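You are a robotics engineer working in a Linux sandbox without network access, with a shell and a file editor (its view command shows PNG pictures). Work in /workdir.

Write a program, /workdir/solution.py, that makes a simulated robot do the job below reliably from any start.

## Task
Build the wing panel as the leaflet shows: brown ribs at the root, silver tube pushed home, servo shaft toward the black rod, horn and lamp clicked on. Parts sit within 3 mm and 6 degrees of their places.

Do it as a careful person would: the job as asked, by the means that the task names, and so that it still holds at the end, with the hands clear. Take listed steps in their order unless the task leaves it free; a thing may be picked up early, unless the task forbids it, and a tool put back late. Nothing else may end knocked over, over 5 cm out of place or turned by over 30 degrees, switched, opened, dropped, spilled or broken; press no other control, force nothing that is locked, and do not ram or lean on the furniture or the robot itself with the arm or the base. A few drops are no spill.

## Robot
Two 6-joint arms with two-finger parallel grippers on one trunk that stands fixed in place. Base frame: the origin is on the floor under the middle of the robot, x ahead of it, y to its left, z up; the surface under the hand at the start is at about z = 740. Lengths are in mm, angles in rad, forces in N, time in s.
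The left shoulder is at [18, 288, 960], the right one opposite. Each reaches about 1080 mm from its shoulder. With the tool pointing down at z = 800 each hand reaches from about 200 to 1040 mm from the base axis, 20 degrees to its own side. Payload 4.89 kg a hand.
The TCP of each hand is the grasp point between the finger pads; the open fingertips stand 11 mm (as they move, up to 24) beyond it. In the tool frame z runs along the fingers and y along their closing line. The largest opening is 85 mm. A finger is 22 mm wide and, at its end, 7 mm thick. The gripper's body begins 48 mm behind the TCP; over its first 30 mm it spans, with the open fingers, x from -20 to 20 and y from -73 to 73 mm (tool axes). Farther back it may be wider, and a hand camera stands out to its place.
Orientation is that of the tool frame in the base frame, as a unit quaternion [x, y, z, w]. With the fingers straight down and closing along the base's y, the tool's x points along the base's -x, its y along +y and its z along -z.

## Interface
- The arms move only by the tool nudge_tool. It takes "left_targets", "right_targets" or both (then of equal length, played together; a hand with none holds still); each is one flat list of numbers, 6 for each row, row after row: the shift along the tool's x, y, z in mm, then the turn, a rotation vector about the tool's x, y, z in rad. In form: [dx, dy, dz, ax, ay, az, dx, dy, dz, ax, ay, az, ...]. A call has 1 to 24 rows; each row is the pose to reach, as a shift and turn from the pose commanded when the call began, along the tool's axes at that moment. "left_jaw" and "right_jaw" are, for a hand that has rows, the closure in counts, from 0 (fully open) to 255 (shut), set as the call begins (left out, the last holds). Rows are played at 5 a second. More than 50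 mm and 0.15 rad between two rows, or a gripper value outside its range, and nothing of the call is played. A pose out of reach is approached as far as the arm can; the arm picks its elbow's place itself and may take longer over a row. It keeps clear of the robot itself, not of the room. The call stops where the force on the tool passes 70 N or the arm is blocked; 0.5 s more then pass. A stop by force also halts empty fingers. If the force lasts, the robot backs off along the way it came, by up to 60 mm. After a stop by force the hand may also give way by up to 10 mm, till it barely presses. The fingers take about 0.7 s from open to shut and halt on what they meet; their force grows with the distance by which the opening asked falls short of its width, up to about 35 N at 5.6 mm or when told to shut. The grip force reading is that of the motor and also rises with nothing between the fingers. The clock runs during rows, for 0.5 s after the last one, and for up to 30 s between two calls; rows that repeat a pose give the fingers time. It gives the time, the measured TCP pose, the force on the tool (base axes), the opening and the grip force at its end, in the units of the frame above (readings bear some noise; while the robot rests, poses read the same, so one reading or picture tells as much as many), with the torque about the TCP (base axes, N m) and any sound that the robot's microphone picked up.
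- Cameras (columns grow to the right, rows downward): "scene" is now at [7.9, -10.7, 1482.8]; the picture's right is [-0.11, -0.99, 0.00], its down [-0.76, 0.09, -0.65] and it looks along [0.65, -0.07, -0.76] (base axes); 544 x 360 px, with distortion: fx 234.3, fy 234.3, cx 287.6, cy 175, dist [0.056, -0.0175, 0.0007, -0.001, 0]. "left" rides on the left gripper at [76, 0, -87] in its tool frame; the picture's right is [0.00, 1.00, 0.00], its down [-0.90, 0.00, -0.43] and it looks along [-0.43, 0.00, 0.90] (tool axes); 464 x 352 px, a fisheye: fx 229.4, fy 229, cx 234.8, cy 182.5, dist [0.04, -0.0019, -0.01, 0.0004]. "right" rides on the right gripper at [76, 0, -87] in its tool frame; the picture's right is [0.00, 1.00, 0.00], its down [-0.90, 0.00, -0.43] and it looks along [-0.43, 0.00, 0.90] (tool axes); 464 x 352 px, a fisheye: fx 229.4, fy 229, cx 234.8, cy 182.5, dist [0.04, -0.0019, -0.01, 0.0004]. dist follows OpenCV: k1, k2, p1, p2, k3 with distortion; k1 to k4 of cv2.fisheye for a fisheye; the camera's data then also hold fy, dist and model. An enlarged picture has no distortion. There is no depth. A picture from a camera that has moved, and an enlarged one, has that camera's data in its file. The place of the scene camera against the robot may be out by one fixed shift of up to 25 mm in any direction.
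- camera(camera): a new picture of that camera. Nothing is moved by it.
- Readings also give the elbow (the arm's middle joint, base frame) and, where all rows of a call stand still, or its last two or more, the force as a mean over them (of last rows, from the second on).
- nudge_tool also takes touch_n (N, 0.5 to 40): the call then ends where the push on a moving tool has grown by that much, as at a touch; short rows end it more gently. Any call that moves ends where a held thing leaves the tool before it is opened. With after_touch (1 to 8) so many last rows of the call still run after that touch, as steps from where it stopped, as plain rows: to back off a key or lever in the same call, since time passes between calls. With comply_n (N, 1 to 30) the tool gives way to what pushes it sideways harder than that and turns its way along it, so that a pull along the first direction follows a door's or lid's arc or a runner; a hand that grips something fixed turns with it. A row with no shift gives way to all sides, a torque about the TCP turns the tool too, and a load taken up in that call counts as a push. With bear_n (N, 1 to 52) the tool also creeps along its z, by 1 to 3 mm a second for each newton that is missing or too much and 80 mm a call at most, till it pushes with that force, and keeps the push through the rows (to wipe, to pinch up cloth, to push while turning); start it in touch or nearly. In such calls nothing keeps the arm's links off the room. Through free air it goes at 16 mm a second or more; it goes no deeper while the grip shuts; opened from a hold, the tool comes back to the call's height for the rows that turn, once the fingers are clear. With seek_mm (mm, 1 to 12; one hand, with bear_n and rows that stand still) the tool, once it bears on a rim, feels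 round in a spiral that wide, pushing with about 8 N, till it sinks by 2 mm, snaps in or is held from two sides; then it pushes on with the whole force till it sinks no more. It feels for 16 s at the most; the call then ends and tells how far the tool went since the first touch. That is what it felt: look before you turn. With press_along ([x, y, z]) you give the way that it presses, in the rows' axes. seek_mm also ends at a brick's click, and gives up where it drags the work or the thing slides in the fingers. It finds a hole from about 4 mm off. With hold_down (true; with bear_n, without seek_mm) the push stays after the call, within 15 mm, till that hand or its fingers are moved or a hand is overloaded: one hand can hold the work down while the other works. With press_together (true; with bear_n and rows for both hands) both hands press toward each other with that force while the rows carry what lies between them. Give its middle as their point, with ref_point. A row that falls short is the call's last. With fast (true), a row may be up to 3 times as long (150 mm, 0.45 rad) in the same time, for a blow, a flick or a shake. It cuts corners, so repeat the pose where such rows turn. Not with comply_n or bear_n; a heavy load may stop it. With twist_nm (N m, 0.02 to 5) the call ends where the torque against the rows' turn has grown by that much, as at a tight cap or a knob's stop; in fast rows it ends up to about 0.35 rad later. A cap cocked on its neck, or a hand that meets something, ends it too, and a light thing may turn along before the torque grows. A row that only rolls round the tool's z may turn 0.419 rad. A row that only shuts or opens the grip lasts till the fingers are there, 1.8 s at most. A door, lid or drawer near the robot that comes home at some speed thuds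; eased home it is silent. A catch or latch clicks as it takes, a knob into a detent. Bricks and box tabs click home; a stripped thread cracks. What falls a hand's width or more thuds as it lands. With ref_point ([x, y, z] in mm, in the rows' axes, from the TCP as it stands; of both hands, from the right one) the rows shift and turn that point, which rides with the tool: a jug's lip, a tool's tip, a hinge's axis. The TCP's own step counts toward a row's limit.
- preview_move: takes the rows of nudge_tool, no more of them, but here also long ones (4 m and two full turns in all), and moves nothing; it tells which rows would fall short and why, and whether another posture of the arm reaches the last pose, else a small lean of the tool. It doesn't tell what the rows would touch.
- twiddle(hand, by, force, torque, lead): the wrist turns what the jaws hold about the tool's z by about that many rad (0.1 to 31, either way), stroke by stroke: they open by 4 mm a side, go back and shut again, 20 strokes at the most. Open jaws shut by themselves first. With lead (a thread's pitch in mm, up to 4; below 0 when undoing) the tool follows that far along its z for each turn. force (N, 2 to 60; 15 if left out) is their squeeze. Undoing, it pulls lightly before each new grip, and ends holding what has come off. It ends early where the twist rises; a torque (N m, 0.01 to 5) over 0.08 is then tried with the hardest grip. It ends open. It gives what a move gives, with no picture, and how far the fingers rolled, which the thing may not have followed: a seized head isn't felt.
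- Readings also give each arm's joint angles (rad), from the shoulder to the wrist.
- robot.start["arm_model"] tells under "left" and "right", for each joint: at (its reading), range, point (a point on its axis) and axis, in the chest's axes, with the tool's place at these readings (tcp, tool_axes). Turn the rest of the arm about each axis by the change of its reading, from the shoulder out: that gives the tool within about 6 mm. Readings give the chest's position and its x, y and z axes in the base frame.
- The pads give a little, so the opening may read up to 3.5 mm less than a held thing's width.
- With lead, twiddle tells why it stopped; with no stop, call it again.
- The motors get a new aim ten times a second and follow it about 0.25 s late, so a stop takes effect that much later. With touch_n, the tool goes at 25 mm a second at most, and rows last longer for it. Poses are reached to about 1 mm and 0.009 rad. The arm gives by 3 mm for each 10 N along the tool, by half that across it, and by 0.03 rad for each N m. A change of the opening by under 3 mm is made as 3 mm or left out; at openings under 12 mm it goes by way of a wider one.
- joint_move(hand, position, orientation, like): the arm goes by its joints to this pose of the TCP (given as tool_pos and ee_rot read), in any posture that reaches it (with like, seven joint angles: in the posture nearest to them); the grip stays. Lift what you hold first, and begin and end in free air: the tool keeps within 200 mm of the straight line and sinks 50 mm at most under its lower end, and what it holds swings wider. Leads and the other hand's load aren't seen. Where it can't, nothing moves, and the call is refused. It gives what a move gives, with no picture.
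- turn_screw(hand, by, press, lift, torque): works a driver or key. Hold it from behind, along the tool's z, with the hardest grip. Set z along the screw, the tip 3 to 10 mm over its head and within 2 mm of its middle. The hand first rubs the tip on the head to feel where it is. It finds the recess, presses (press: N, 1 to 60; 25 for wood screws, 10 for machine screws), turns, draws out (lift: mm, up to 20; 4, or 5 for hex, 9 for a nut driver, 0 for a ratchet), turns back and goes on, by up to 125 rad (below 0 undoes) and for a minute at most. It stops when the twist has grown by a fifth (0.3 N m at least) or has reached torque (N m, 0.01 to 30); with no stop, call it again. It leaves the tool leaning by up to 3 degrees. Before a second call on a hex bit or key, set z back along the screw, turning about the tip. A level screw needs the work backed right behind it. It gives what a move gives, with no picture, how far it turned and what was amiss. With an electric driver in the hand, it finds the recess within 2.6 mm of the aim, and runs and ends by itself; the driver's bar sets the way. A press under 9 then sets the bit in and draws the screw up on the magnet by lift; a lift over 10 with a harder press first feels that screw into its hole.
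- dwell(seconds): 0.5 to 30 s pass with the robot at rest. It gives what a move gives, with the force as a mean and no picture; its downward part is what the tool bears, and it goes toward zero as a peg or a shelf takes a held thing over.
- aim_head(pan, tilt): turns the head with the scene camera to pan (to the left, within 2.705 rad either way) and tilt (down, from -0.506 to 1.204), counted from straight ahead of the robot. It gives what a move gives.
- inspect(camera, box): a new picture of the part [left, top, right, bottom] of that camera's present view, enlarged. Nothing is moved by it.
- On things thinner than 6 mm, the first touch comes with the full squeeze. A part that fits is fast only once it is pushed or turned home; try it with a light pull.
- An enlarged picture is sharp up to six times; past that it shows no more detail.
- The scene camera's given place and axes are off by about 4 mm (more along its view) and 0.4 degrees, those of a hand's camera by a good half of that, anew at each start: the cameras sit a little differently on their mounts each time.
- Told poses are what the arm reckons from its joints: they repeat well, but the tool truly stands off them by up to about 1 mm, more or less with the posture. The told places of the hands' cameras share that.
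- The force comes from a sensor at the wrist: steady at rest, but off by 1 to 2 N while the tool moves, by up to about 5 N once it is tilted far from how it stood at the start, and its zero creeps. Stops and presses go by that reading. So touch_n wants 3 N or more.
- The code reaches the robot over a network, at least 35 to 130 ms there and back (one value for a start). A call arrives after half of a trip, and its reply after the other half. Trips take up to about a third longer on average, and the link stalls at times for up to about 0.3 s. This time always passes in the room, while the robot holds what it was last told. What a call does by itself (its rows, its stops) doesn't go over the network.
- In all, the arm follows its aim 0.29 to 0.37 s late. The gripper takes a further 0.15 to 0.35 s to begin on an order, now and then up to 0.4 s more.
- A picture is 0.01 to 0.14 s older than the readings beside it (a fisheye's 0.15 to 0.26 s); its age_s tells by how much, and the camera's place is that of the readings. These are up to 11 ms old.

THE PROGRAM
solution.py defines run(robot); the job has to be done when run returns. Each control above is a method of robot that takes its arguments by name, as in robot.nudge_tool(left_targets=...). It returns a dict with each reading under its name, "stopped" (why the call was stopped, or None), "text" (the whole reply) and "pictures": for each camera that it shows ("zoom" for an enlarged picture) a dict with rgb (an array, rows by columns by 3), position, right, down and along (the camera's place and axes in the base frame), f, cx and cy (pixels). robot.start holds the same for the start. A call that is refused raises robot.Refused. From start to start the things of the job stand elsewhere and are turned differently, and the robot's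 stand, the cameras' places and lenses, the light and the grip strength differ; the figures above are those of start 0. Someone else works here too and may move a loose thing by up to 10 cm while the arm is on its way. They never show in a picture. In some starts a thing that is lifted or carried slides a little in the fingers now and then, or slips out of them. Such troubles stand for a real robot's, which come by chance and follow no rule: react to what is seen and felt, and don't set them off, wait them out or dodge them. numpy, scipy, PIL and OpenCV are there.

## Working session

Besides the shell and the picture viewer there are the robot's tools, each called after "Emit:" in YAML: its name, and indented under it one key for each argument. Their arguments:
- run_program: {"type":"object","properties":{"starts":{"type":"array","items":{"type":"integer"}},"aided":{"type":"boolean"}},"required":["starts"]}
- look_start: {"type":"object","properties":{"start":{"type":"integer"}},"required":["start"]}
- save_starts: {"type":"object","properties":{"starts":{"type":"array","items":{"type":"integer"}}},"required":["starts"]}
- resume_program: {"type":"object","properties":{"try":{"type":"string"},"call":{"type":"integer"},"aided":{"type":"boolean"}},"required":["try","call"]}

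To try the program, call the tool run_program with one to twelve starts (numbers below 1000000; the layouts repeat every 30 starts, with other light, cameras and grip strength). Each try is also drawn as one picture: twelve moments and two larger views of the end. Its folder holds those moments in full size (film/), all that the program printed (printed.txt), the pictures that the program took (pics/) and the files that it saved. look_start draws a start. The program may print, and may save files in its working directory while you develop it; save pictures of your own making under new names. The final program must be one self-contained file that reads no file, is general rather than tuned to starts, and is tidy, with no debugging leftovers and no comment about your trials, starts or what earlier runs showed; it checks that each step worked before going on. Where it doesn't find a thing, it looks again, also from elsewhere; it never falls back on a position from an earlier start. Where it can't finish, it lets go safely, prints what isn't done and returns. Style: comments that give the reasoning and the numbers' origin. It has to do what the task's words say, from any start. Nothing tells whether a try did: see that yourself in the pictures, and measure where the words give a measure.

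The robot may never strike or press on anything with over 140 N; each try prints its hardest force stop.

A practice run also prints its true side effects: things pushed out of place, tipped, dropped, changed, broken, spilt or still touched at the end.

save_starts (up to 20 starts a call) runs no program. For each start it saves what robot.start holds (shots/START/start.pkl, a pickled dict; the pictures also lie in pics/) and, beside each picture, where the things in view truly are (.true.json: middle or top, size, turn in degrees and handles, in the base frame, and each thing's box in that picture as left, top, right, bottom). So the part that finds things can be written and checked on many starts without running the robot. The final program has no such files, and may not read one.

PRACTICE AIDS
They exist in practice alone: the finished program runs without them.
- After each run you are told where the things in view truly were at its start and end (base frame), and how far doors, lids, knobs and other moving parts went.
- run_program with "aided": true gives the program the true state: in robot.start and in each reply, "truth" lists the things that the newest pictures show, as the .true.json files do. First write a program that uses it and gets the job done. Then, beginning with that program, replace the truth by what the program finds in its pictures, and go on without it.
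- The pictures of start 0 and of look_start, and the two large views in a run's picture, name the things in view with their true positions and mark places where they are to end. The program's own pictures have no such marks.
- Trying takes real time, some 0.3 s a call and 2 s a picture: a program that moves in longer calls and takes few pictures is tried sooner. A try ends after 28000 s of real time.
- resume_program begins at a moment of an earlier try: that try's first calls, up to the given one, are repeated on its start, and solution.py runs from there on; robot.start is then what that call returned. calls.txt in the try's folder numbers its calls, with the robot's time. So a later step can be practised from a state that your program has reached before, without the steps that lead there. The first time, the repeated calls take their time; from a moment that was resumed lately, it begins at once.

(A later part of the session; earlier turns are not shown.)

```bash
cd /workdir; cat dev/src/40_robot.py
```

```text
# ------------------------------------------------------------------------------------------------- robot

JAW_WIDTHS = ((0, 255), (8.8, 230), (15, 210), (25.2, 180), (38.8, 140), (58.4, 80), (85.2, 0))   # (mm, counts)
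ROW_SHIFT, ROW_TURN, ROWS = 45.0, 0.135, 24     # a little under the limits of a row, and the rows of a call


class Trouble(Exception):
    """A step didn't work out."""


class Link:
    """The robot, with its latest readings."""

    def __init__(self, robot):
        self.robot, self.reply = robot, robot.start
        self.heard = ''

    def call(self, control, **arguments):
        try:
            reply = getattr(self.robot, control)(**arguments)
        except self.robot.Refused as refusal:
            raise Trouble(f'{control} was refused: {refusal}') from refusal
        self.reply = {**self.reply, **reply}
        self.heard += ' '.join(line for line in reply['text'].splitlines() if line.startswith('heard'))
        return reply


def camera_pose(data):
    pose = frame(*data['position'])
    pose[:3, :3] = Rotation.from_matrix(np.c_[data['right'], data['down'], data['along']]).as_matrix()
    return pose


class Camera:
    """A camera that gives enlarged pictures, posed in the jig's frame."""

    def __init__(self, link, name):
        self.link, self.name = link, name
        self.data = link.robot.start['pictures'][name]
        self.size = np.array(np.shape(self.data['rgb'])[1::-1])
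        self.jig = frame(z=TABLE)       # the jig in the base frame, as it appears to this camera
        self.mount = np.eye(4)          # how the camera truly sits against its told pose
        self.mat = MAT

    def raw_pixels(self, slopes):
        """Where rays with these slopes (x/z, y/z) lie in the distorted picture; the leading terms will do."""
        radius, k = norm(slopes, axis=1, keepdims=True) + 1e-9, self.data['dist']
        angle = np.arctan(radius) if self.data['model'] == 'fisheye' else np.minimum(radius, 1.4)
        bent = angle * (1 + k[0] * angle ** 2 + k[1] * angle ** 4)
        return (self.data['cx'], self.data['cy']) + self.data['f'] * slopes / radius * bent

    def enlarge(self, slopes, aspect):
        """An enlarged picture that takes in those rays, as far as the camera sees them."""
        at = self.raw_pixels(slopes).clip(0, self.size)
        shape = np.array([aspect, 1.0])
        # Past six times an enlarged picture shows no more, and a very wide one wastes its pixels on the corners.
        size = np.clip((np.ptp(at, axis=0) / shape).max(), self.size[0] / 6 / aspect + 1, 250) * shape
        corner = ((at.min(0) + at.max(0) - size) / 2).clip(0, self.size - size - 1)
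        reply = self.link.call('inspect', camera=self.name, box=[int(v) for v in (*corner, *(corner + size))])
        return reply['pictures']['zoom']

    def picture(self, rgb, focal, centre, told):
        mat = mat_colour(rgb)
        self.mat = self.mat if mat is None else mat
        picture = Picture(rgb, focal, centre, inv(self.jig) @ told @ self.mount, self.mat)
        picture.told = told
        return picture

    def slopes(self, points, told):
        seen = carry(inv(inv(self.jig) @ told @ self.mount), points)
        return seen[:, :2] / np.maximum(seen[:, 2:], 1.0)

    def shoot(self, points, told, aspect):
        zoom = self.enlarge(self.slopes(points, told), aspect)
        return self.picture(np.asarray(zoom['rgb']), zoom['f'], (zoom['cx'], zoom['cy']), camera_pose(zoom))


class Head(Camera):
    TILE = np.array([0.56, 0.36])   # slopes spanned by one tile of a panorama: about a pixel per mm on the table

    def __init__(self, link):
        super().__init__(link, 'scene')
        self.told = camera_pose(self.data)

    def aim(self, point):
        x, y, z = carry(self.jig, point) - self.told[:3, 3]
        self.link.call('aim_head', pan=math.atan2(y, x), tilt=math.atan2(-z, math.hypot(x, y)))
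        self.told = camera_pose(self.link.call('camera', camera=self.name)['pictures'][self.name])

    def look(self, points):
        return self.shoot(points, self.told, self.size[0] / self.size[1])

    def panorama(self, points):
        """One sharp picture of a wide area. Its tiles share eye and axes, so they join by scale and shift alone."""
        slopes = self.slopes(points, self.told)
        low, span = slopes.min(0), np.ptp(slopes, axis=0)
        counts = np.ceil(span / (0.94 * self.TILE)).astype(int)
        focal = self.size[0] / self.TILE[0]
        size = (span * focal).astype(int)
        total, weights = np.zeros((size[1], size[0], 3), np.float32), np.zeros((size[1], size[0], 1), np.float32)
        for cell in np.ndindex(*counts):
            middle = low + (np.array(cell) + 0.5) * span / counts
            zoom = self.enlarge(middle + 0.53 * span / counts * [(-1, -1), (-1, 1), (1, -1), (1, 1)],
                                self.size[0] / self.size[1])
            rgb, scale = np.asarray(zoom['rgb'], np.float32), focal / zoom['f']
            placing = np.c_[scale * np.eye(2), -low * focal - scale * np.array([zoom['cx'], zoom['cy']])]
            weight = cv2.warpAffine(np.pad(np.ones(np.array(rgb.shape[:2]) - 4), 2), placing, size)[..., None]
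            total += weight * cv2.warpAffine(rgb, placing, size, flags=cv2.INTER_CUBIC)
            weights += weight
        rgb = (total / np.maximum(weights, 1e-6)).clip(0, 255).astype(np.uint8)
        return self.picture(rgb, focal, -low * focal, camera_pose(zoom))


def swing_and_yaw(tool):
    """Splits the tool's orientation into its lean from upright (a level rotation vector) and its yaw."""
    swing = arc(-UP, tool[:3, 2])
    return swing, yaw_of(turn(*-swing) @ tool @ DOWN)


Posture = namedtuple('Posture', 'spare heading roll forearm')


class Arm(Camera):
    """An arm with its gripper and camera. Its poses are the TCP's, in the jig's frame."""

    def __init__(self, link, name):
        super().__init__(link, name)
        self.side = 1 if name == 'left' else -1
        self.camera_in_tool = inv(self.told) @ camera_pose(self.data)
        # The arm waits high and to its own side, out of the head's view and the other arm's way.
        self.parking = frame(480, 620 * self.side, 1080, 0.3 * self.side) @ DOWN
        self.aim = self.told    # the commanded pose, from which rows count; in the base frame
        self.held = None        # the thing in the fingers
        self.grip = None        # how they hold it

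    def reading(self, name):
        return self.link.reply[f'{self.name}_{name}']

    @property
    def told(self):
        pose = frame(*self.reading('tool_pos'))
        pose[:3, :3] = Rotation.from_quat(self.reading('ee_rot')).as_matrix()
        return pose

    @property
    def tool(self):
        return inv(self.jig) @ self.told

    @property
    def width(self):
        return self.reading('width')

    @property
    def body(self):
        """The gripper as something that blocks a view."""
        return gripper(round(max(self.width, 0)), False), self.tool, 0.8

    @property
    def load(self):
        """The pose of the held thing."""
        return self.tool @ inv(self.grip.tool)

    def posture(self, tool):
        """The arm at that pose: mm of reach to spare, the heading of its plane, the last joint's angle, and the
        place of the forearm's end.

        From the arm's model: the shoulder's axes cross at (60, 420, 960), the wrist is 242 mm behind the TCP and
        133 mm beside the arm's plane, a 100 mm link leads to it, and the two long links span 817 mm."""
        pose = self.jig @ tool
        across, _, along = pose[:3, :3].T
        shoulder = np.array([60, 420 * self.side, 960])
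        wrist = pose[:3, 3] - 242 * along - shoulder
        heading = math.atan2(wrist[1], wrist[0]) + self.side * math.asin(133 / max(norm(wrist[:2]), 133))
        ahead = np.array([math.cos(heading), math.sin(heading), 0])
        link = unit(UP * (along @ ahead) - ahead * along[2])
        end = wrist - 100 * link
        roll = math.atan2(-link @ pose[:3, 1], -link @ across)
        return Posture(817 - math.hypot(end @ ahead, end[2]), heading, roll, carry(inv(self.jig), shoulder + end))

    def reaches(self, tool):
        """The last joint ends at 3.05 rad. With 600 mm to spare the forearm folds onto the upper arm, and close
        in front of the chest it meets the trunk or the other arm."""
        posture = self.posture(tool)
        x, y, _ = carry(self.jig, posture.forearm)
        return 6 < posture.spare < 600 and abs(posture.roll) < 2.95 and (x > 260 or y * self.side > 200)

    def strain(self, tool):
        """A cost, from 0 to about 1, for poses near the ends of the arm's range."""
        posture = self.posture(tool)
        return 0.1 * abs(posture.roll) + 5 * max(0, abs(posture.roll) - 2.75) + max(0, 1 - posture.spare / 30)

    def pulled_in(self, tool):
        """The pose, shifted toward the shoulder as far as the reach calls for."""
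        while self.posture(tool).spare < 8:
            heading = self.posture(tool).heading
            tool = frame(-5 * math.cos(heading), -5 * math.sin(heading)) @ tool
        return tool

    def path(self, start, goal, step=ROW_SHIFT):
        """Poses a row apart on the straight way, turning the way round that the last joint allows."""
        ends = []
        for pose in (start, goal):
            swing, yaw = swing_and_yaw(pose)
            _, heading, roll, _ = self.posture(pose)
            ends.append(np.r_[pose[:3, 3], swing, heading + roll + wrap(yaw - heading - roll)])
        change = ends[1] - ends[0]
        count = max(1, math.ceil(max(norm(change[:3]) / step, (norm(change[3:6]) + abs(change[6])) / ROW_TURN)))
        return [twist(v[:6]) @ frame(yaw=v[6]) @ DOWN for v in np.linspace(*ends, count + 1)[1:]]

    def play(self, poses, opening=None, **options):
        """One call of rows."""
        start, end = self.aim, self.jig @ poses[-1]
        options[f'{self.name}_targets'] = [float(v) for pose in poses for v in untwist(inv(start) @ self.jig @ pose)]
        if opening is not None:
            options[f'{self.name}_jaw'] = int(np.interp(opening, *zip(*JAW_WIDTHS)))
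        reply = self.link.call('nudge_tool', **options)
        if not reply['stopped'] and 'bear_n' not in options:
            self.aim = end
        elif "on the row's line" in reply['text']:
            way = unit((end - start)[:3, 3])
            self.aim = frame(*way * (way @ (self.told - end)[:3, 3])) @ end
        else:
            self.aim = self.told
        return reply

    def resync(self):
        """Commands the present pose outright, in free air.

        After a stop the commanded pose is known only as finely as the readings, and a long way magnifies that.
        With it known, the arm is off by no more than half of its steps, which are 1 mm and 0.01 rad."""
        self.aim = self.told
        self.link.call('joint_move', hand=self.name, position=self.aim[:3, 3].tolist(),
                       orientation=Rotation.from_matrix(self.aim[:3, :3]).as_quat().tolist(),
                       like=self.reading('joint angles'))

    def follow(self, poses, opening=None, **options):
        """Plays the poses and comes to rest at the last; tells whether something stopped the arm on the way."""
        poses = poses + poses[-1:]
        for first in range(0, len(poses), ROWS - 2):
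            stopped = self.play(poses[first:first + ROWS - 2], opening, **options)['stopped']
            if self.held and ('left the tool' in (stopped or '') or self.width < 1.5):
                part, self.held = self.held, None
                log('   DROP at', untwist(self.load) * DEG, 'width', self.width, 'call', self.link.robot.n)  #DEV
                part.lose(self.load)
                raise Trouble(f'the {part.kind.name} slipped out of the fingers')
            if stopped:
                return True
        return False

    def move(self, goal, opening=None):
        """Goes through free air to the goal."""
        if self.follow(self.path(inv(self.jig) @ self.aim, goal), opening):
            raise Trouble(f'the {self.name} arm was stopped: {self.link.reply["stopped"]}')
        if norm((self.tool - goal)[:3, 3]) > 12:
            raise Trouble(f'the {self.name} arm fell short')

    def feel(self, goal, force, step):
        """Goes to the goal by steps of that length, unless it meets that force first; tells whether it did."""
        return self.follow(self.path(inv(self.jig) @ self.aim, goal, step), touch_n=force)

    def back_off(self, distance):
        self.move(self.pulled_in(self.tool @ frame(z=-distance)))

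    def set_fingers(self, opening):
        self.play([self.tool], opening)
        self.play([self.tool])

    def look(self, points):
        picture = self.shoot(points, self.told @ self.camera_in_tool, 1.0)
        picture.blockers.append(self.body)
        return picture
```

```bash
cd /workdir; cat dev/src/50_job.py dev/src/55_plan.py
```

```text
# ------------------------------------------------------------------------------------------------- bench

WORK_AREA = ((-290, 320), (-800, 480))      # where the kit may lie, round the jig


def around(shape, pose, margin):
    """The corners of a box round the posed shape, to aim a camera at."""
    return carry(pose, box(*zip(shape.low - margin, shape.high + margin)))


@dataclass(eq=False)
class Thing:
    shape: Shape
    pose: np.ndarray = None     # None while nobody knows where it is
    kind: Kind = None           # None for what is not a part of the wing
    placed: bool = False
    trace: np.ndarray = None    # where it was last, before it went missing
    berth: np.ndarray = None    # where it was last picked up; it may fall back just there
    snags: int = 0              # how often there was no way to take it
    unsure: bool = False        # whether it may have rolled or fallen over since its pose was seen

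    def near(self, other, distance):
        return self.shape.gap(other.shape, inv(self.pose) @ other.pose, distance) < distance

    def lose(self, trace):
        self.pose, self.trace, self.unsure = None, trace, False


def clearance(shape, pose, things, enough):
    """The least room, up to enough, between a posed shape and the things."""
    for thing in things:
        enough = thing.shape.gap(shape, inv(thing.pose) @ pose, enough)
    return enough


class Bench:
    """The robot's knowledge of what lies where on the table."""

    def __init__(self, robot):
        self.link = Link(robot)
        self.head = Head(self.link)
        self.arms = self.left, self.right = Arm(self.link, 'left'), Arm(self.link, 'right')
        self.jig = Thing(JIG, np.eye(4))
        self.things = [self.jig]
        self.overview = None    # the latest panorama
        self.failed_grips = []  # places of the TCP at which taking a part went wrong

    def partner(self, arm):
        return self.left if arm is self.right else self.right

    def others(self, *but):
        return [thing for thing in self.things if thing.pose is not None and thing not in but]

    def loose(self, *but):
        return [thing for thing in self.others(*but) if thing.kind and not thing.placed]

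    def holders(self):
        return [thing for thing in self.things if thing.shape in HOLDERS]

    def blockers(self, *but):
        return [(thing.shape, thing.pose, 0.3) for thing in self.others(*but)]

    def matcher(self, thing, pictures):
        return Matcher(pictures, thing.shape, thing.kind.colour if thing.kind else 'brown', self.blockers(thing))

    def room(self, shape, pose, *but, enough=12.0):
        """The least room between a posed shape and the table or anything on it."""
        return clearance(shape, pose, self.others(*but), min(enough, shape.bottom(pose)))

    def find_jig(self):
        """Finds the jig with the head and makes it the frame of all places."""
        for arm in self.arms:
            self.park(arm)
        for y in (0, 350, -350):
            self.head.aim((700, y, 0))
            region = ((400, 1000), (y - 450, y + 450))
            wide = self.head.look(box(*region, (0,)))
            for guess in sightings(wide, COMBS, 'blue', region, most=2, swing=0.5):
                pose = self.fit_jig(self.head.look(around(JIG, guess, 30)), guess, 30)
                if pose is not None:
                    for camera in (self.head, *self.arms):
                        camera.jig = camera.jig @ pose
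                    self.head.aim((-20, -160, 0))
                    return
        raise Trouble('the jig was not found')

    @staticmethod
    def fit_jig(picture, guess, doubt):
        """The jig's pose in a picture that shows most of it, if it is within the doubt of the guess."""
        x, y, _ = carry(guess, COMBS.middle)
        region = ((x - doubt, x + doubt), (y - doubt, y + doubt))
        combs, whole = Matcher([picture], COMBS, 'blue'), Matcher([picture], JIG, 'blue')
        for pose in sightings(picture, COMBS, 'blue', region, frame(yaw=yaw_of(guess)), 1, 0.08):
            pose = combs.search(pose, (15, 15, 25, 0, 0, 0.03))
            pose = whole.refine(pose, (FREE, FREE, FREE, 0.002, 0.002, FREE), reaches=(4, 2, 1, 1))
            if combs.support(pose) > SEEN:
                return pose
        return None

    def calibrate(self, arm):
        """Finds how the camera sits on the gripper and where this arm reckons the jig to be.

        Turning and leaning the hand between the views tells the two apart."""
        y = -170 + 100 * arm.side
        self.park(self.partner(arm))
        arm.move(frame(70, y, 250) @ DOWN, 20)
        pose = self.fit_jig(arm.look(around(JIG, np.eye(4), 40)), np.eye(4), 45)
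        if pose is None:
            raise Trouble(f'the {arm.name} hand does not see the jig')
        arm.jig = arm.jig @ pose
        views = []
        for yaw, lean in ((-1.3, 0.1), (0, -0.35), (0, 0.3), (1.3, 0.1)):
            arm.move(arm.pulled_in(frame(20, y, 125, yaw) @ DOWN @ turn(y=lean) @ frame(x=-45)))
            picture = arm.look(box((-45, 125), (y - 85, y + 85), (BED,)))
            combs, whole = Matcher([picture], COMBS, 'blue'), Matcher([picture], JIG, 'blue')
            pose = combs.search(np.eye(4), (9, 9, 6, 0, 0, 0.012))
            pose = whole.refine(pose, (5, 5, 5, 0.01, 0.01, 0.01), reaches=(2, 1, 0.5, 0.5))
            if combs.support(pose) > SEEN:
                views.append((picture, Edges(picture, JIG, pose, most=60).points, pose))
        if len(views) < 3:
            raise Trouble(f'the {arm.name} hand does not see the jig')

        def misfit(v):
            errors = [v / (20, 20, 20, 0.002, 0.002, 0.02, 3, 3, 3, 0.005, 0.005, 0.005)]
            for picture, points, pose in views:
                expected = picture.pose @ inv(twist(v[6:])) @ inv(picture.pose) @ twist(v[:6])
                error = (picture.pixels(points, expected) - picture.pixels(points, pose))
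                errors.append((error / picture.scale(points)[:, None]).ravel() / 0.3)
            return np.concatenate(errors)

        solution = least_squares(misfit, np.zeros(12), x_scale=[1, 1, 1, 0.003, 0.003, 0.003] * 2).x
        arm.jig, arm.mount = arm.jig @ twist(solution[:6]), twist(solution[6:])

    def panorama(self):
        """The whole work area as the head sees it with both arms out of the way."""
        for arm in self.arms:
            self.park(arm)
        self.overview = self.head.panorama(box(*WORK_AREA, (0,)))
        self.anchor(self.head, [self.overview])
        self.overview.keep_to_table()
        return self.overview

    def anchor(self, camera, pictures):
        """Takes the error of the camera's told pose out, by what the first picture shows of the jig."""
        middle = pictures[0].ground(np.array(pictures[0].rgb.shape[1::-1]) / 2, BED)[0].clip(JIG.low, JIG.high)
        matcher = Matcher(pictures[:1], JIG, 'blue', self.blockers(self.jig), frame(*middle))
        seen, pose = matcher.confirm(np.eye(4), (1, 1, 1, 1e-5, 1e-5, 0.004), (5, 5, 3, 0, 0, 0))
        if seen < 0.15:
            return
        camera.jig = camera.jig @ pose
        for picture in pictures:
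            picture.pose = inv(pose) @ picture.pose
            picture.blockers = [(shape, inv(pose) @ where, margin) for shape, where, margin in picture.blockers]
        if camera in self.arms and camera.held:
            camera.held.pose = camera.load

    def survey(self):
        """Finds the leaflet, the rack and every part, each in what the ones before leave unexplained."""
        picture = self.panorama()

        def add(shape, pose, kind=None):
            self.things.append(Thing(shape, pose, kind))
            if pose is not None:
                picture.cover(shape, pose)
            return self.things[-1]

        def best(shape, colour, height):
            fits = [Matcher([picture], shape, colour, self.blockers()).recognise(guess, 0.03)
                    for guess in sightings(picture, shape, colour, WORK_AREA, frame(z=height), 3)]
            fits = [(seen, pose) for seen, pose in fits if seen > 0.2 and self.room(shape, raised(pose, 1)) > -1]
            return max(fits, key=lambda fit: fit[0], default=(0, None))[1]

        picture.cover(JIG, np.eye(4))
        for foot in sightings(picture, LEAFLET_FOOT, 'paper', ((140, 420), (-500, 200)), most=1, swing=0.6):
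            add(LEAFLET, Matcher([picture], LEAFLET, 'paper').search(foot, (25, 25, 0, 0, 0, 0.05)))
        rack = best(FULL_RACK, 'wood', 0)
        if rack is None:
            raise Trouble('the rack of ribs was not found')
        add(RACK, rack)
        paleness = [Matcher([picture], RIB, 'balsa').support(rack @ slot) for slot in RACK_SLOTS]
        for slot, rank in zip(RACK_SLOTS, np.argsort(np.argsort(paleness))):
            add(RIB, rack @ slot, BROWN_RIB if rank < 3 else BALSA_RIB)
        for kinds, tray in (((SPRUCE_SPAR,) * 3, SPAR_TRAY), ((EDGE_STRIP, CARBON_ROD, SILVER_TUBE), LONG_TRAY)):
            parts = [add(kind.shape, best(kind.shape, kind.colour, kind.shelf), kind) for kind in kinds]
            if all(part.pose is not None for part in parts):
                # The tray lies under the middle of its parts; the trailing edge shows which way round.
                x, y, _ = np.mean([part.pose[:3, 3] for part in parts], axis=0)
                add(tray, frame(x, y, 0, yaw_of(parts[0].pose)))
        for kind in (WING_TIP, SERVO_MOUNT, RED_LAMP, SERVO_HORN, AILERON_SERVO):
            add(kind.shape, best(kind.shape, kind.colour, 0), kind)

    def centre_tray(self, part):
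        """A part lies midway on its tray, so it tells where the tray's bars are, better than the survey did."""
        for tray in self.holders():
            x, y, z = (inv(tray.pose) @ part.pose)[:3, 3]
            if tray.shape is LONG_TRAY and abs(x) < 15 and abs(y) < 50 and abs(z - TRAY_HEIGHT) < 2:
                tray.pose = tray.pose @ frame(x)

    def refit(self, thing, pictures, spread):
        """Follows a thing that a mishap may have shifted by up to the spread; a holder takes its load along."""
        load = [part for part in self.loose() if thing.shape in HOLDERS and thing.near(part, 2)]
        matcher = self.matcher(thing, pictures)
        _, pose = matcher.slide(thing.pose, spread)
        pose = matcher.rock(pose) if thing.shape is RIB else pose
        # The wider the search, the coarser its pictures and the better the best chance fit.
        if (matcher.support(pose) > max(0.25, matcher.support(thing.pose) + spread / 500)
                and thing.shape.apart(pose, thing.pose) > spread / 6):
            shift = pose @ inv(thing.pose)
            log('   refit', thing.kind and thing.kind.name, untwist(inv(thing.pose) @ pose) * DEG, round(matcher.support(thing.pose), 2), round(matcher.support(pose), 2)) if thing.shape.apart(pose, thing.pose) > 2.5 else 0  #DEV
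            for moved in (thing, *load):
                moved.pose = shift @ moved.pose

    def spots(self, part):
        """Where to look for a missing part, in two rounds. First come the patches of its colour in the overview that
        nothing explains, the nearer to its trace and to its size the sooner, and the trace; then the whole table."""
        trace = np.zeros(3) if part.trace is None else carry(part.trace, part.shape.middle) * (1, 1, 0)
        patches = cv2.morphologyEx((self.overview.evidence > 0.4).astype(np.uint8), cv2.MORPH_OPEN, np.ones((3, 3)))
        count, groups = cv2.connectedComponents(cv2.dilate(patches, np.ones((15, 15))))
        outline = norm(part.shape.skin[1], axis=1).sum() / 4
        found = []
        for group in range(1, count):
            pixels = np.argwhere((groups == group) & (patches > 0))[:, ::-1]
            spot = self.overview.ground(pixels.mean(0), 15)[0]
            share = len(pixels) / self.overview.scale(spot) ** 2 / outline
            if share > 0.08:
                found.append((abs(math.log(share)) + norm(spot - trace) / 150, spot))
        log('   spots', [(round(c, 1), s[:2].round()) for c, s in sorted(found, key=lambda patch: patch[0])[:6]])  #DEV
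        sweep = product(*(np.linspace(low + 90, high - 90, round((high - low) / 200)) for low, high in WORK_AREA), (0,))
        return ([*(spot for _, spot in sorted(found, key=lambda patch: patch[0])[:3]), trace],
                sorted(map(np.array, sweep), key=lambda spot: norm(spot - trace)))

    def view(self, arm, tool, opening, points):
        """A picture of the points from that pose of the hand, or from the nearest that is in reach and clear."""
        tool = arm.pulled_in(tool)
        while self.room(gripper(round(opening)), tool) < 8:
            tool = arm.pulled_in(raised(tool, 15))
        self.travel(arm, tool, opening)
        return arm.look(points)

    def examine(self, part, spot):
        """(support, pose) of a missing part near the spot, from the head's overview and two views of a hand."""
        colour, size = part.kind.colour, min(part.shape.radius, 110)
        arm = self.left if spot[1] > -300 else self.right
        pictures = [self.overview]
        for y in (-65, 65):
            # From here the spot lies midway between the fingers and the edge of the picture.
            pictures.append(self.view(arm, frame(spot[0] + 35, spot[1] + y, 95 + 0.8 * size) @ DOWN, 85,
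                                      spot * (1, 1, 0) + box(*[(-size - 45, size + 45)] * 2, (0, 40))))
            if y < 0:
                self.anchor(arm, pictures[-1:])
            pictures[-1].keep_to_table()
        # What a falling part hits is jolted; where its model then stands off it, it would be taken for the part.
        for other in self.holders() + self.loose():
            if norm(carry(other.pose, other.shape.middle) - spot) < size + 30:
                self.refit(other, pictures[1:], 8)
        for picture in pictures:
            picture.weigh(colour, self.blockers(part))
        hints = [part.berth] if part.berth is not None and norm(part.berth[:3, 3] - spot) < size + 30 else []
        seen, pose = self.matcher(part, pictures).discover(spot, part.kind.plain, hints)
        log('   discover', spot.round(), round(seen, 2), None if pose is None else (carry(pose, part.shape.middle), pose[:3, 0], pose[:3, 2]), 'call', self.link.robot.n)  #DEV
        show('discover', pictures, [(part.shape, np.eye(4) if pose is None else pose, self.blockers(part))], colour, spot, self.left.jig, part.kind, hints)  #DEV
        if part.shape is STRIP and seen > SEEN:
            pose = self.way_round(arm, part, pose)
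        return seen, pose

    def way_round(self, arm, part, pose):
        """The trailing edge's pose with its thick side right, which shows only in a slanting view across it."""
        middle = carry(pose, STRIP.middle)
        tools = [frame(*middle + 70 * UP, yaw_of(pose) + side * math.pi / 2) @ DOWN @ frame(x=55) for side in (1, -1)]
        pictures = [self.view(arm, tool, 85, middle + box(*[(-50, 50)] * 2, (0,))) for tool in tools
< truncated lines 273-312 >
...artner(arm))
        loads = [(gripper(round(max(arm.width, opening or 0))), np.eye(4))]
        loads += [(arm.held.shape, inv(arm.grip.tool))] if arm.held else []
        start = arm.tool

        def clear(legs):
            poses = [pose for a, b in zip(legs, legs[1:]) for pose in [a] + arm.path(a, b, 20)]
            return all(arm.posture(pose).spare > 0 and self.room(shape, pose @ offset, arm.held, enough=room) >= room
                       for pose in poses for shape, offset in loads)

        for height, detour in product(range(80, 280, 15), (False, True)):
            ends = [arm.pulled_in(raised(pose, max(0, height - pose[2, 3]))) for pose in (start, goal)]
            # The detour keeps to the front of the table, where a long part can turn clear of the leaflet.
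            legs = [ends[0], *(frame(min(0, -50 - pose[0, 3])) @ pose for pose in ends if detour), ends[1]]
            if clear(legs):
                break
        else:
            raise Trouble(f'there is no clear way for the {arm.name} arm')
        if norm(legs[0] - start) > 2:
            arm.move(legs[0])
        arm.resync()
        for before, pose in zip(legs, (*legs[1:], goal)):
            if norm(pose - before) > 0.01 or opening:
                arm.move(pose, opening)


# ---------------------------------------------------------------------------------------------- planning

STEEPEST = 0.97         # the greatest lean of the tool; beyond it the gripper's body comes down to the table
PLAYS = (10, 6, 3.5)    # mm by which the fingers open wider than a part: as a rule, and where it is cramped


@dataclass
class Hold:
    """An arm with its grip on a part."""
    arm: Arm
    grip: Grip
    pose: np.ndarray    # the part's, turned to the likeness that the grip refers to
    cost: float = 0.0
    play: float = PLAYS[0]

    @property
    def tool(self):
        return self.pose @ self.grip.tool

    @property
    def opening(self):
        return self.grip.width + self.play

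    def backed(self, distance):
        return self.tool @ frame(z=-distance)


class Planner(Bench):
    """Works out how a part gets from where it lies to its target: at once, by way of the other hand, or by way of
    a better rest on the table."""

    def holds(self, part, pose, choices, arms, margin=0.4):
        """The ways in which one of the arms can come in, with that margin, and hold the part at that pose; the best
        first."""
        queue = []
        for likeness, grip in product(part.kind.likenesses, choices):
            tool = pose @ likeness @ grip.tool
            lean = slant(tool @ DOWN)
            # After three failures at one place, the part had better be moved before the next try.
            if lean < STEEPEST and gripper(round(grip.width)).bottom(tool) > margin and self.failures(tool[:3, 3], 12) < 3:
                for rank, arm in enumerate(arms):
                    if arm.reaches(tool) and arm.reaches(raised(tool, 45)):
                        cost = grip.cost + 4 * lean + arm.strain(tool) + 0.5 * rank + 2 * self.failures(tool[:3, 3], 4)
                        queue.append((cost, len(queue), False, Hold(arm, grip, pose @ likeness, cost)))
        # The room round the fingers is slow to work out, so it is done only as a hold comes to the top.
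        heapq.heapify(queue)
        while queue:
            cost, number, checked, hold = heapq.heappop(queue)
            if checked:
                yield hold
                continue
            for rank, hold.play in enumerate(PLAYS):
                room = self.finger_room(part, hold)
                if room > margin:
                    hold.cost = cost + 3 - room + 1.5 * rank
                    heapq.heappush(queue, (hold.cost, number, True, hold))
                    break

    def finger_room(self, part, hold):
        """The least room, up to 3 mm, round the gripper as it comes in and closes."""
        fingers = gripper(round(hold.opening))
        room = min(gripper(round(hold.grip.width)).bottom(hold.tool),
                   self.room(FOREARM_END, frame(*hold.arm.posture(hold.tool).forearm), enough=3))
        room = clearance(bite(round(hold.opening)), hold.tool, self.loose(part), room)
        for tool in map(hold.backed, (0, 12, 30, 55)):
            if room > -1:
                room = part.shape.gap(fingers, inv(hold.pose) @ tool, room)
            if room > -1:
                room = self.room(fingers, tool, part, enough=room)
        return room

    def standoff(self, hold, least):
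        """The tool's pose on its way in, at that distance or as much more as keeps it clear of all."""
        fingers = gripper(round(hold.opening))
        return next((tool for tool in map(hold.backed, range(least, 90, 5)) if self.room(fingers, tool) > 8),
                    hold.backed(max(least, 60)))

    def seating(self, part, take, target):
        """The hold with which the part, so taken, goes onto the target; or None.

        Once the part is held, it will do if the fingertips graze the jig, since a touch ends the way down."""
        margin = -0.9 if take.arm.held is part else 0.4
        return next(self.holds(part, target, [take.grip] * take.grip.fitting, [take.arm], margin), None)

    def handover(self, part, take, seatings):
        """The hold in mid-air with which the other hand takes the part over, for one of its seatings; or None."""
        giver, taker = take.arm, self.partner(take.arm)
        for seating, likeness in product(seatings[taker], part.kind.likenesses):
            grip = replace(seating.grip, tool=likeness @ seating.grip.tool)
            tools = take.grip.tool, grip.tool
            # The wrists, 242 mm behind the TCPs, are bulky and need to be well apart.
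            apart = carry(tools[0], (0, 0, -242)) - carry(tools[1], (0, 0, -242))
            hands = gripper(round(take.opening)), gripper(round(grip.width + PLAYS[0]))
            if norm(apart) < 280 or any(
                    hands[0].gap(hands[1], frame(z=first) @ inv(tools[0]) @ tools[1] @ frame(z=-second), 5) < 5
                    for first, second in ((0, 0), (0, 20), (0, 45), (20, 0), (45, 0))):
                continue
            # The tools meet in a V in front of the robot, each leaning to its own side.
            up = -unit(tools[0][:3, 2] + tools[1][:3, 2])
            leftward = unit(apart - up * (apart @ up)) * giver.side
            meeting = np.eye(4)
            meeting[:3, :3] = np.cross(leftward, up), leftward, up
            meeting = meeting @ frame(*-np.mean([carry(tool, (0, 0, 20)) for tool in tools], axis=0))
            for height, yaw in product((90, 130, 190), (0, -0.3, 0.3, -0.6, 0.6)):
                pose = inv(taker.jig) @ frame(470, 0, TABLE + height, yaw) @ meeting
                if (all(arm.reaches(pose @ tool) and slant(pose @ tool @ DOWN) < 1.7
                        and self.room(hand, pose @ tool, part, enough=25) >= 25
                        and self.room(FOREARM_END, frame(*arm.posture(pose @ tool).forearm)) >= 12
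                        for arm, tool, hand in zip((giver, taker), tools, hands))
                        and self.room(part.shape, pose, part, enough=30) >= 30):
                    return Hold(taker, grip, pose, seating.cost + abs(yaw))
        return None

    def seatings(self, part, target):
        return {arm: list(islice(self.holds(part, target, part.kind.fitting_grips, [arm]), 40)) for arm in self.arms}

    @staticmethod
    def releases(part, take, target=None):
        """The ways to let go of the part, so taken, the best first. With a target, it must end more upright."""
        found, grip = [], take.grip
        steepest = math.inf if target is None else max(slant(take.pose) - 0.5, 0)
        for release in part.kind.releases:
            if release.rest <= steepest and -release.pose[2, :3] @ grip.tool[:3, 2] > math.cos(STEEPEST):
                # Where the gripper reaches below the part, that is let fall the last few mm.
                tool = release.pose @ grip.tool
                fall = max(0.0, 1.5 - gripper(round(grip.width)).bottom(tool))
                if fall < 11:
                    found.append(replace(release, pose=raised(release.pose, fall),
                                         cost=release.cost + grip.cost + 4 * slant(tool @ DOWN) + fall / 3))
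        return sorted(found, key=lambda release: release.cost)

    def free_places(self, part, release, near, margin):
        """Poses of the part, let go so, with that margin of bare mat round it; those near the point first."""
        corners, margin = carry(release.pose, part.shape.corners), margin + release.topple * part.shape.radius
        footprint = box(*np.linspace(corners.min(0) - margin, corners.max(0) + margin, 7).T[:2], (0,))
        spots = box(*(range(low, high, 30) for low, high in WORK_AREA), (0,))
        spots = spots[np.argsort(norm(spots - near, axis=1))]
        places = twist([(*spot, 0, 0, yaw) for spot in spots for yaw in ALL_ROUND[::3]])
        bare = sample(self.overview.layers('mat'), self.overview.pixels(footprint, places))[..., 3].min(1) > 0.3
        return places[bare] @ release.pose

    def stopover(self, part, take, target=None):
        """The hold with which the part, so taken, is let go on a free place; or None.

        If it stands upright there, it must be fit to go straight to the target."""
        here = carry(take.pose, part.shape.middle)
        near = (here if target is None else (here + target[:3, 3]) / 2) * (1, 1, 0)
        for release, margin in product(self.releases(part, take, target)[:4], (60, 20)):
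            holds = (hold for pose in self.free_places(part, release, near, margin)
                     for hold in islice(self.holds(part, pose, [take.grip], [take.arm]), 1)
                     if clearance(part.shape, pose, self.others(part), margin) > 0.6 * margin)
            for hold in islice(holds, 40):
                rest = part.shape.settle(hold.pose)
                if target is None or release.rest or self.direct(part, rest, target, self.arms):
                    return hold
        return None

    @staticmethod
    def best_take(takes, onward):
        """The take for which the worse of it and of the step that follows is best; or None."""
        best, least = None, FREE
        for take in takes:
            if take.cost >= least:
                break
            step = onward(take)
            if step and max(take.cost, step.cost) < least:
                best, least = take, max(take.cost, step.cost)
        return best

    def direct(self, part, pose, target, arms):
        return self.best_take(self.holds(part, pose, part.kind.fitting_grips, arms),
                              lambda take: self.seating(part, take, target))

    def choose_take(self, part, target, arms):
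        """The best way for one of the arms to take the part on its way to the target, or aside if there is none;
        or None."""
        self.centre_tray(part)

        def best(onward):
            return self.best_take(self.holds(part, part.pose, part.kind.grips, arms), onward)

        take = None
        if target is not None:
            take = self.direct(part, part.pose, target, arms)
            if take is None and part.shape.radius > 50:
                seatings = self.seatings(part, target)
                take = best(lambda take: self.handover(part, take, seatings))
            take = take or best(lambda take: next(iter(self.releases(part, take, target)), None))
        # Failing all else, any grip will do that gets the part out to a free place.
        return take or best(lambda take: next(iter(self.releases(part, take)), None))

    def obstacle(self, part, target):
        """A loose neighbour to set aside, which alone or with a second one keeps the fingers from the part; or None."""
        near = [other for other in self.loose(part) if part.near(other, 25)]
        for group in (*combinations(near, 1), *combinations(near, 2)):
            things, self.things = self.things, [thing for thing in self.things if thing not in group]
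            take = self.choose_take(part, target, self.arms)
            self.things = things
            for other in group if take else ():
                if self.choose_take(other, None, self.arms):
                    return other
        return None

    def shoves(self, part, angle):
        """Ways for the shut fingers to shift the part in that direction, as (pose, whether they press on it).

        They push from behind, or draw it along from above; but that would take a rack or tray along as well."""
        shape, start, ahead = part.shape, part.pose, frame(yaw=angle)
        points = carry(start, np.vstack([shape.skin[0], shape.points]))
        lifted = frame(z=fingertip(0))
        if abs(math.sin(angle - yaw_of(start))) < 0.1 or shape.radius < 50:
            reach = points @ ahead[:3, 0]
            x, y, z = points[reach < reach.min() + 1.5].mean(0)
            for offset, yaw in product((0, 4, -4, 6.5, -6.5), (0, math.pi)):
                yield frame(x, y, max(z - 1.5, 1.6)) @ ahead @ frame(-PAD - 3, offset, 0, yaw) @ lifted @ DOWN, False
        if shape.bottom(start) < 2 or not any(holder.near(part, 2) for holder in self.holders()):
            for lean, share, yaw in product((0, 0.35, -0.35), (0, -0.25, 0.25, -0.5, 0.5), ALL_ROUND[::6]):
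                x, y, _ = carry(start, shape.balance[0] + (share * shape.high[0], 0, 0))
                top = points[norm(points[:, :2] - (x, y), axis=1) < 10, 2].max() + 5 * abs(lean)
                yield frame(x, y, top, yaw_of(start)) @ turn(x=lean) @ frame(yaw=yaw) @ lifted @ DOWN, True

    def way_out(self, part):
        """For a part that the fingers can't get round: the arm, its shove, and the shortest way along the table to
        where they can; or None."""
        shape, start = part.shape, part.pose
        squeeze = min(0.0, self.room(shape, raised(start, 1), part)) - 0.7
        for distance, angle in product((8, 15, 30, 50, 80, 120, 170), yaw_of(start) + ALL_ROUND[::2]):
            steps = np.outer(np.linspace(0, distance, 2 + distance // 8)[1:], (math.cos(angle), math.sin(angle), 0))
            if any(self.room(shape, shifted(start, step + UP), part) < squeeze for step in steps):
                continue
            goal = shape.settle(shifted(start, steps[-1]))
            goal = goal if self.room(shape, raised(goal, 1), part) > 0 else shifted(start, steps[-1])
            if not any(take.cost < 7 for take in islice(self.holds(part, goal, part.kind.grips, self.arms), 1)):
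                continue
            for (tool, presses), arm in product(self.shoves(part, angle), self.arms):
                poses = [shifted(tool, step) for step in (0 * UP, 15 * UP, 30 * UP, *steps, steps[-1] * (1 + 3 / distance))]
                if all(arm.reaches(pose) and self.room(gripper(0), pose, part) > 1.2 for pose in poses):
                    return arm, tool, presses, steps[-1]
        return None
```

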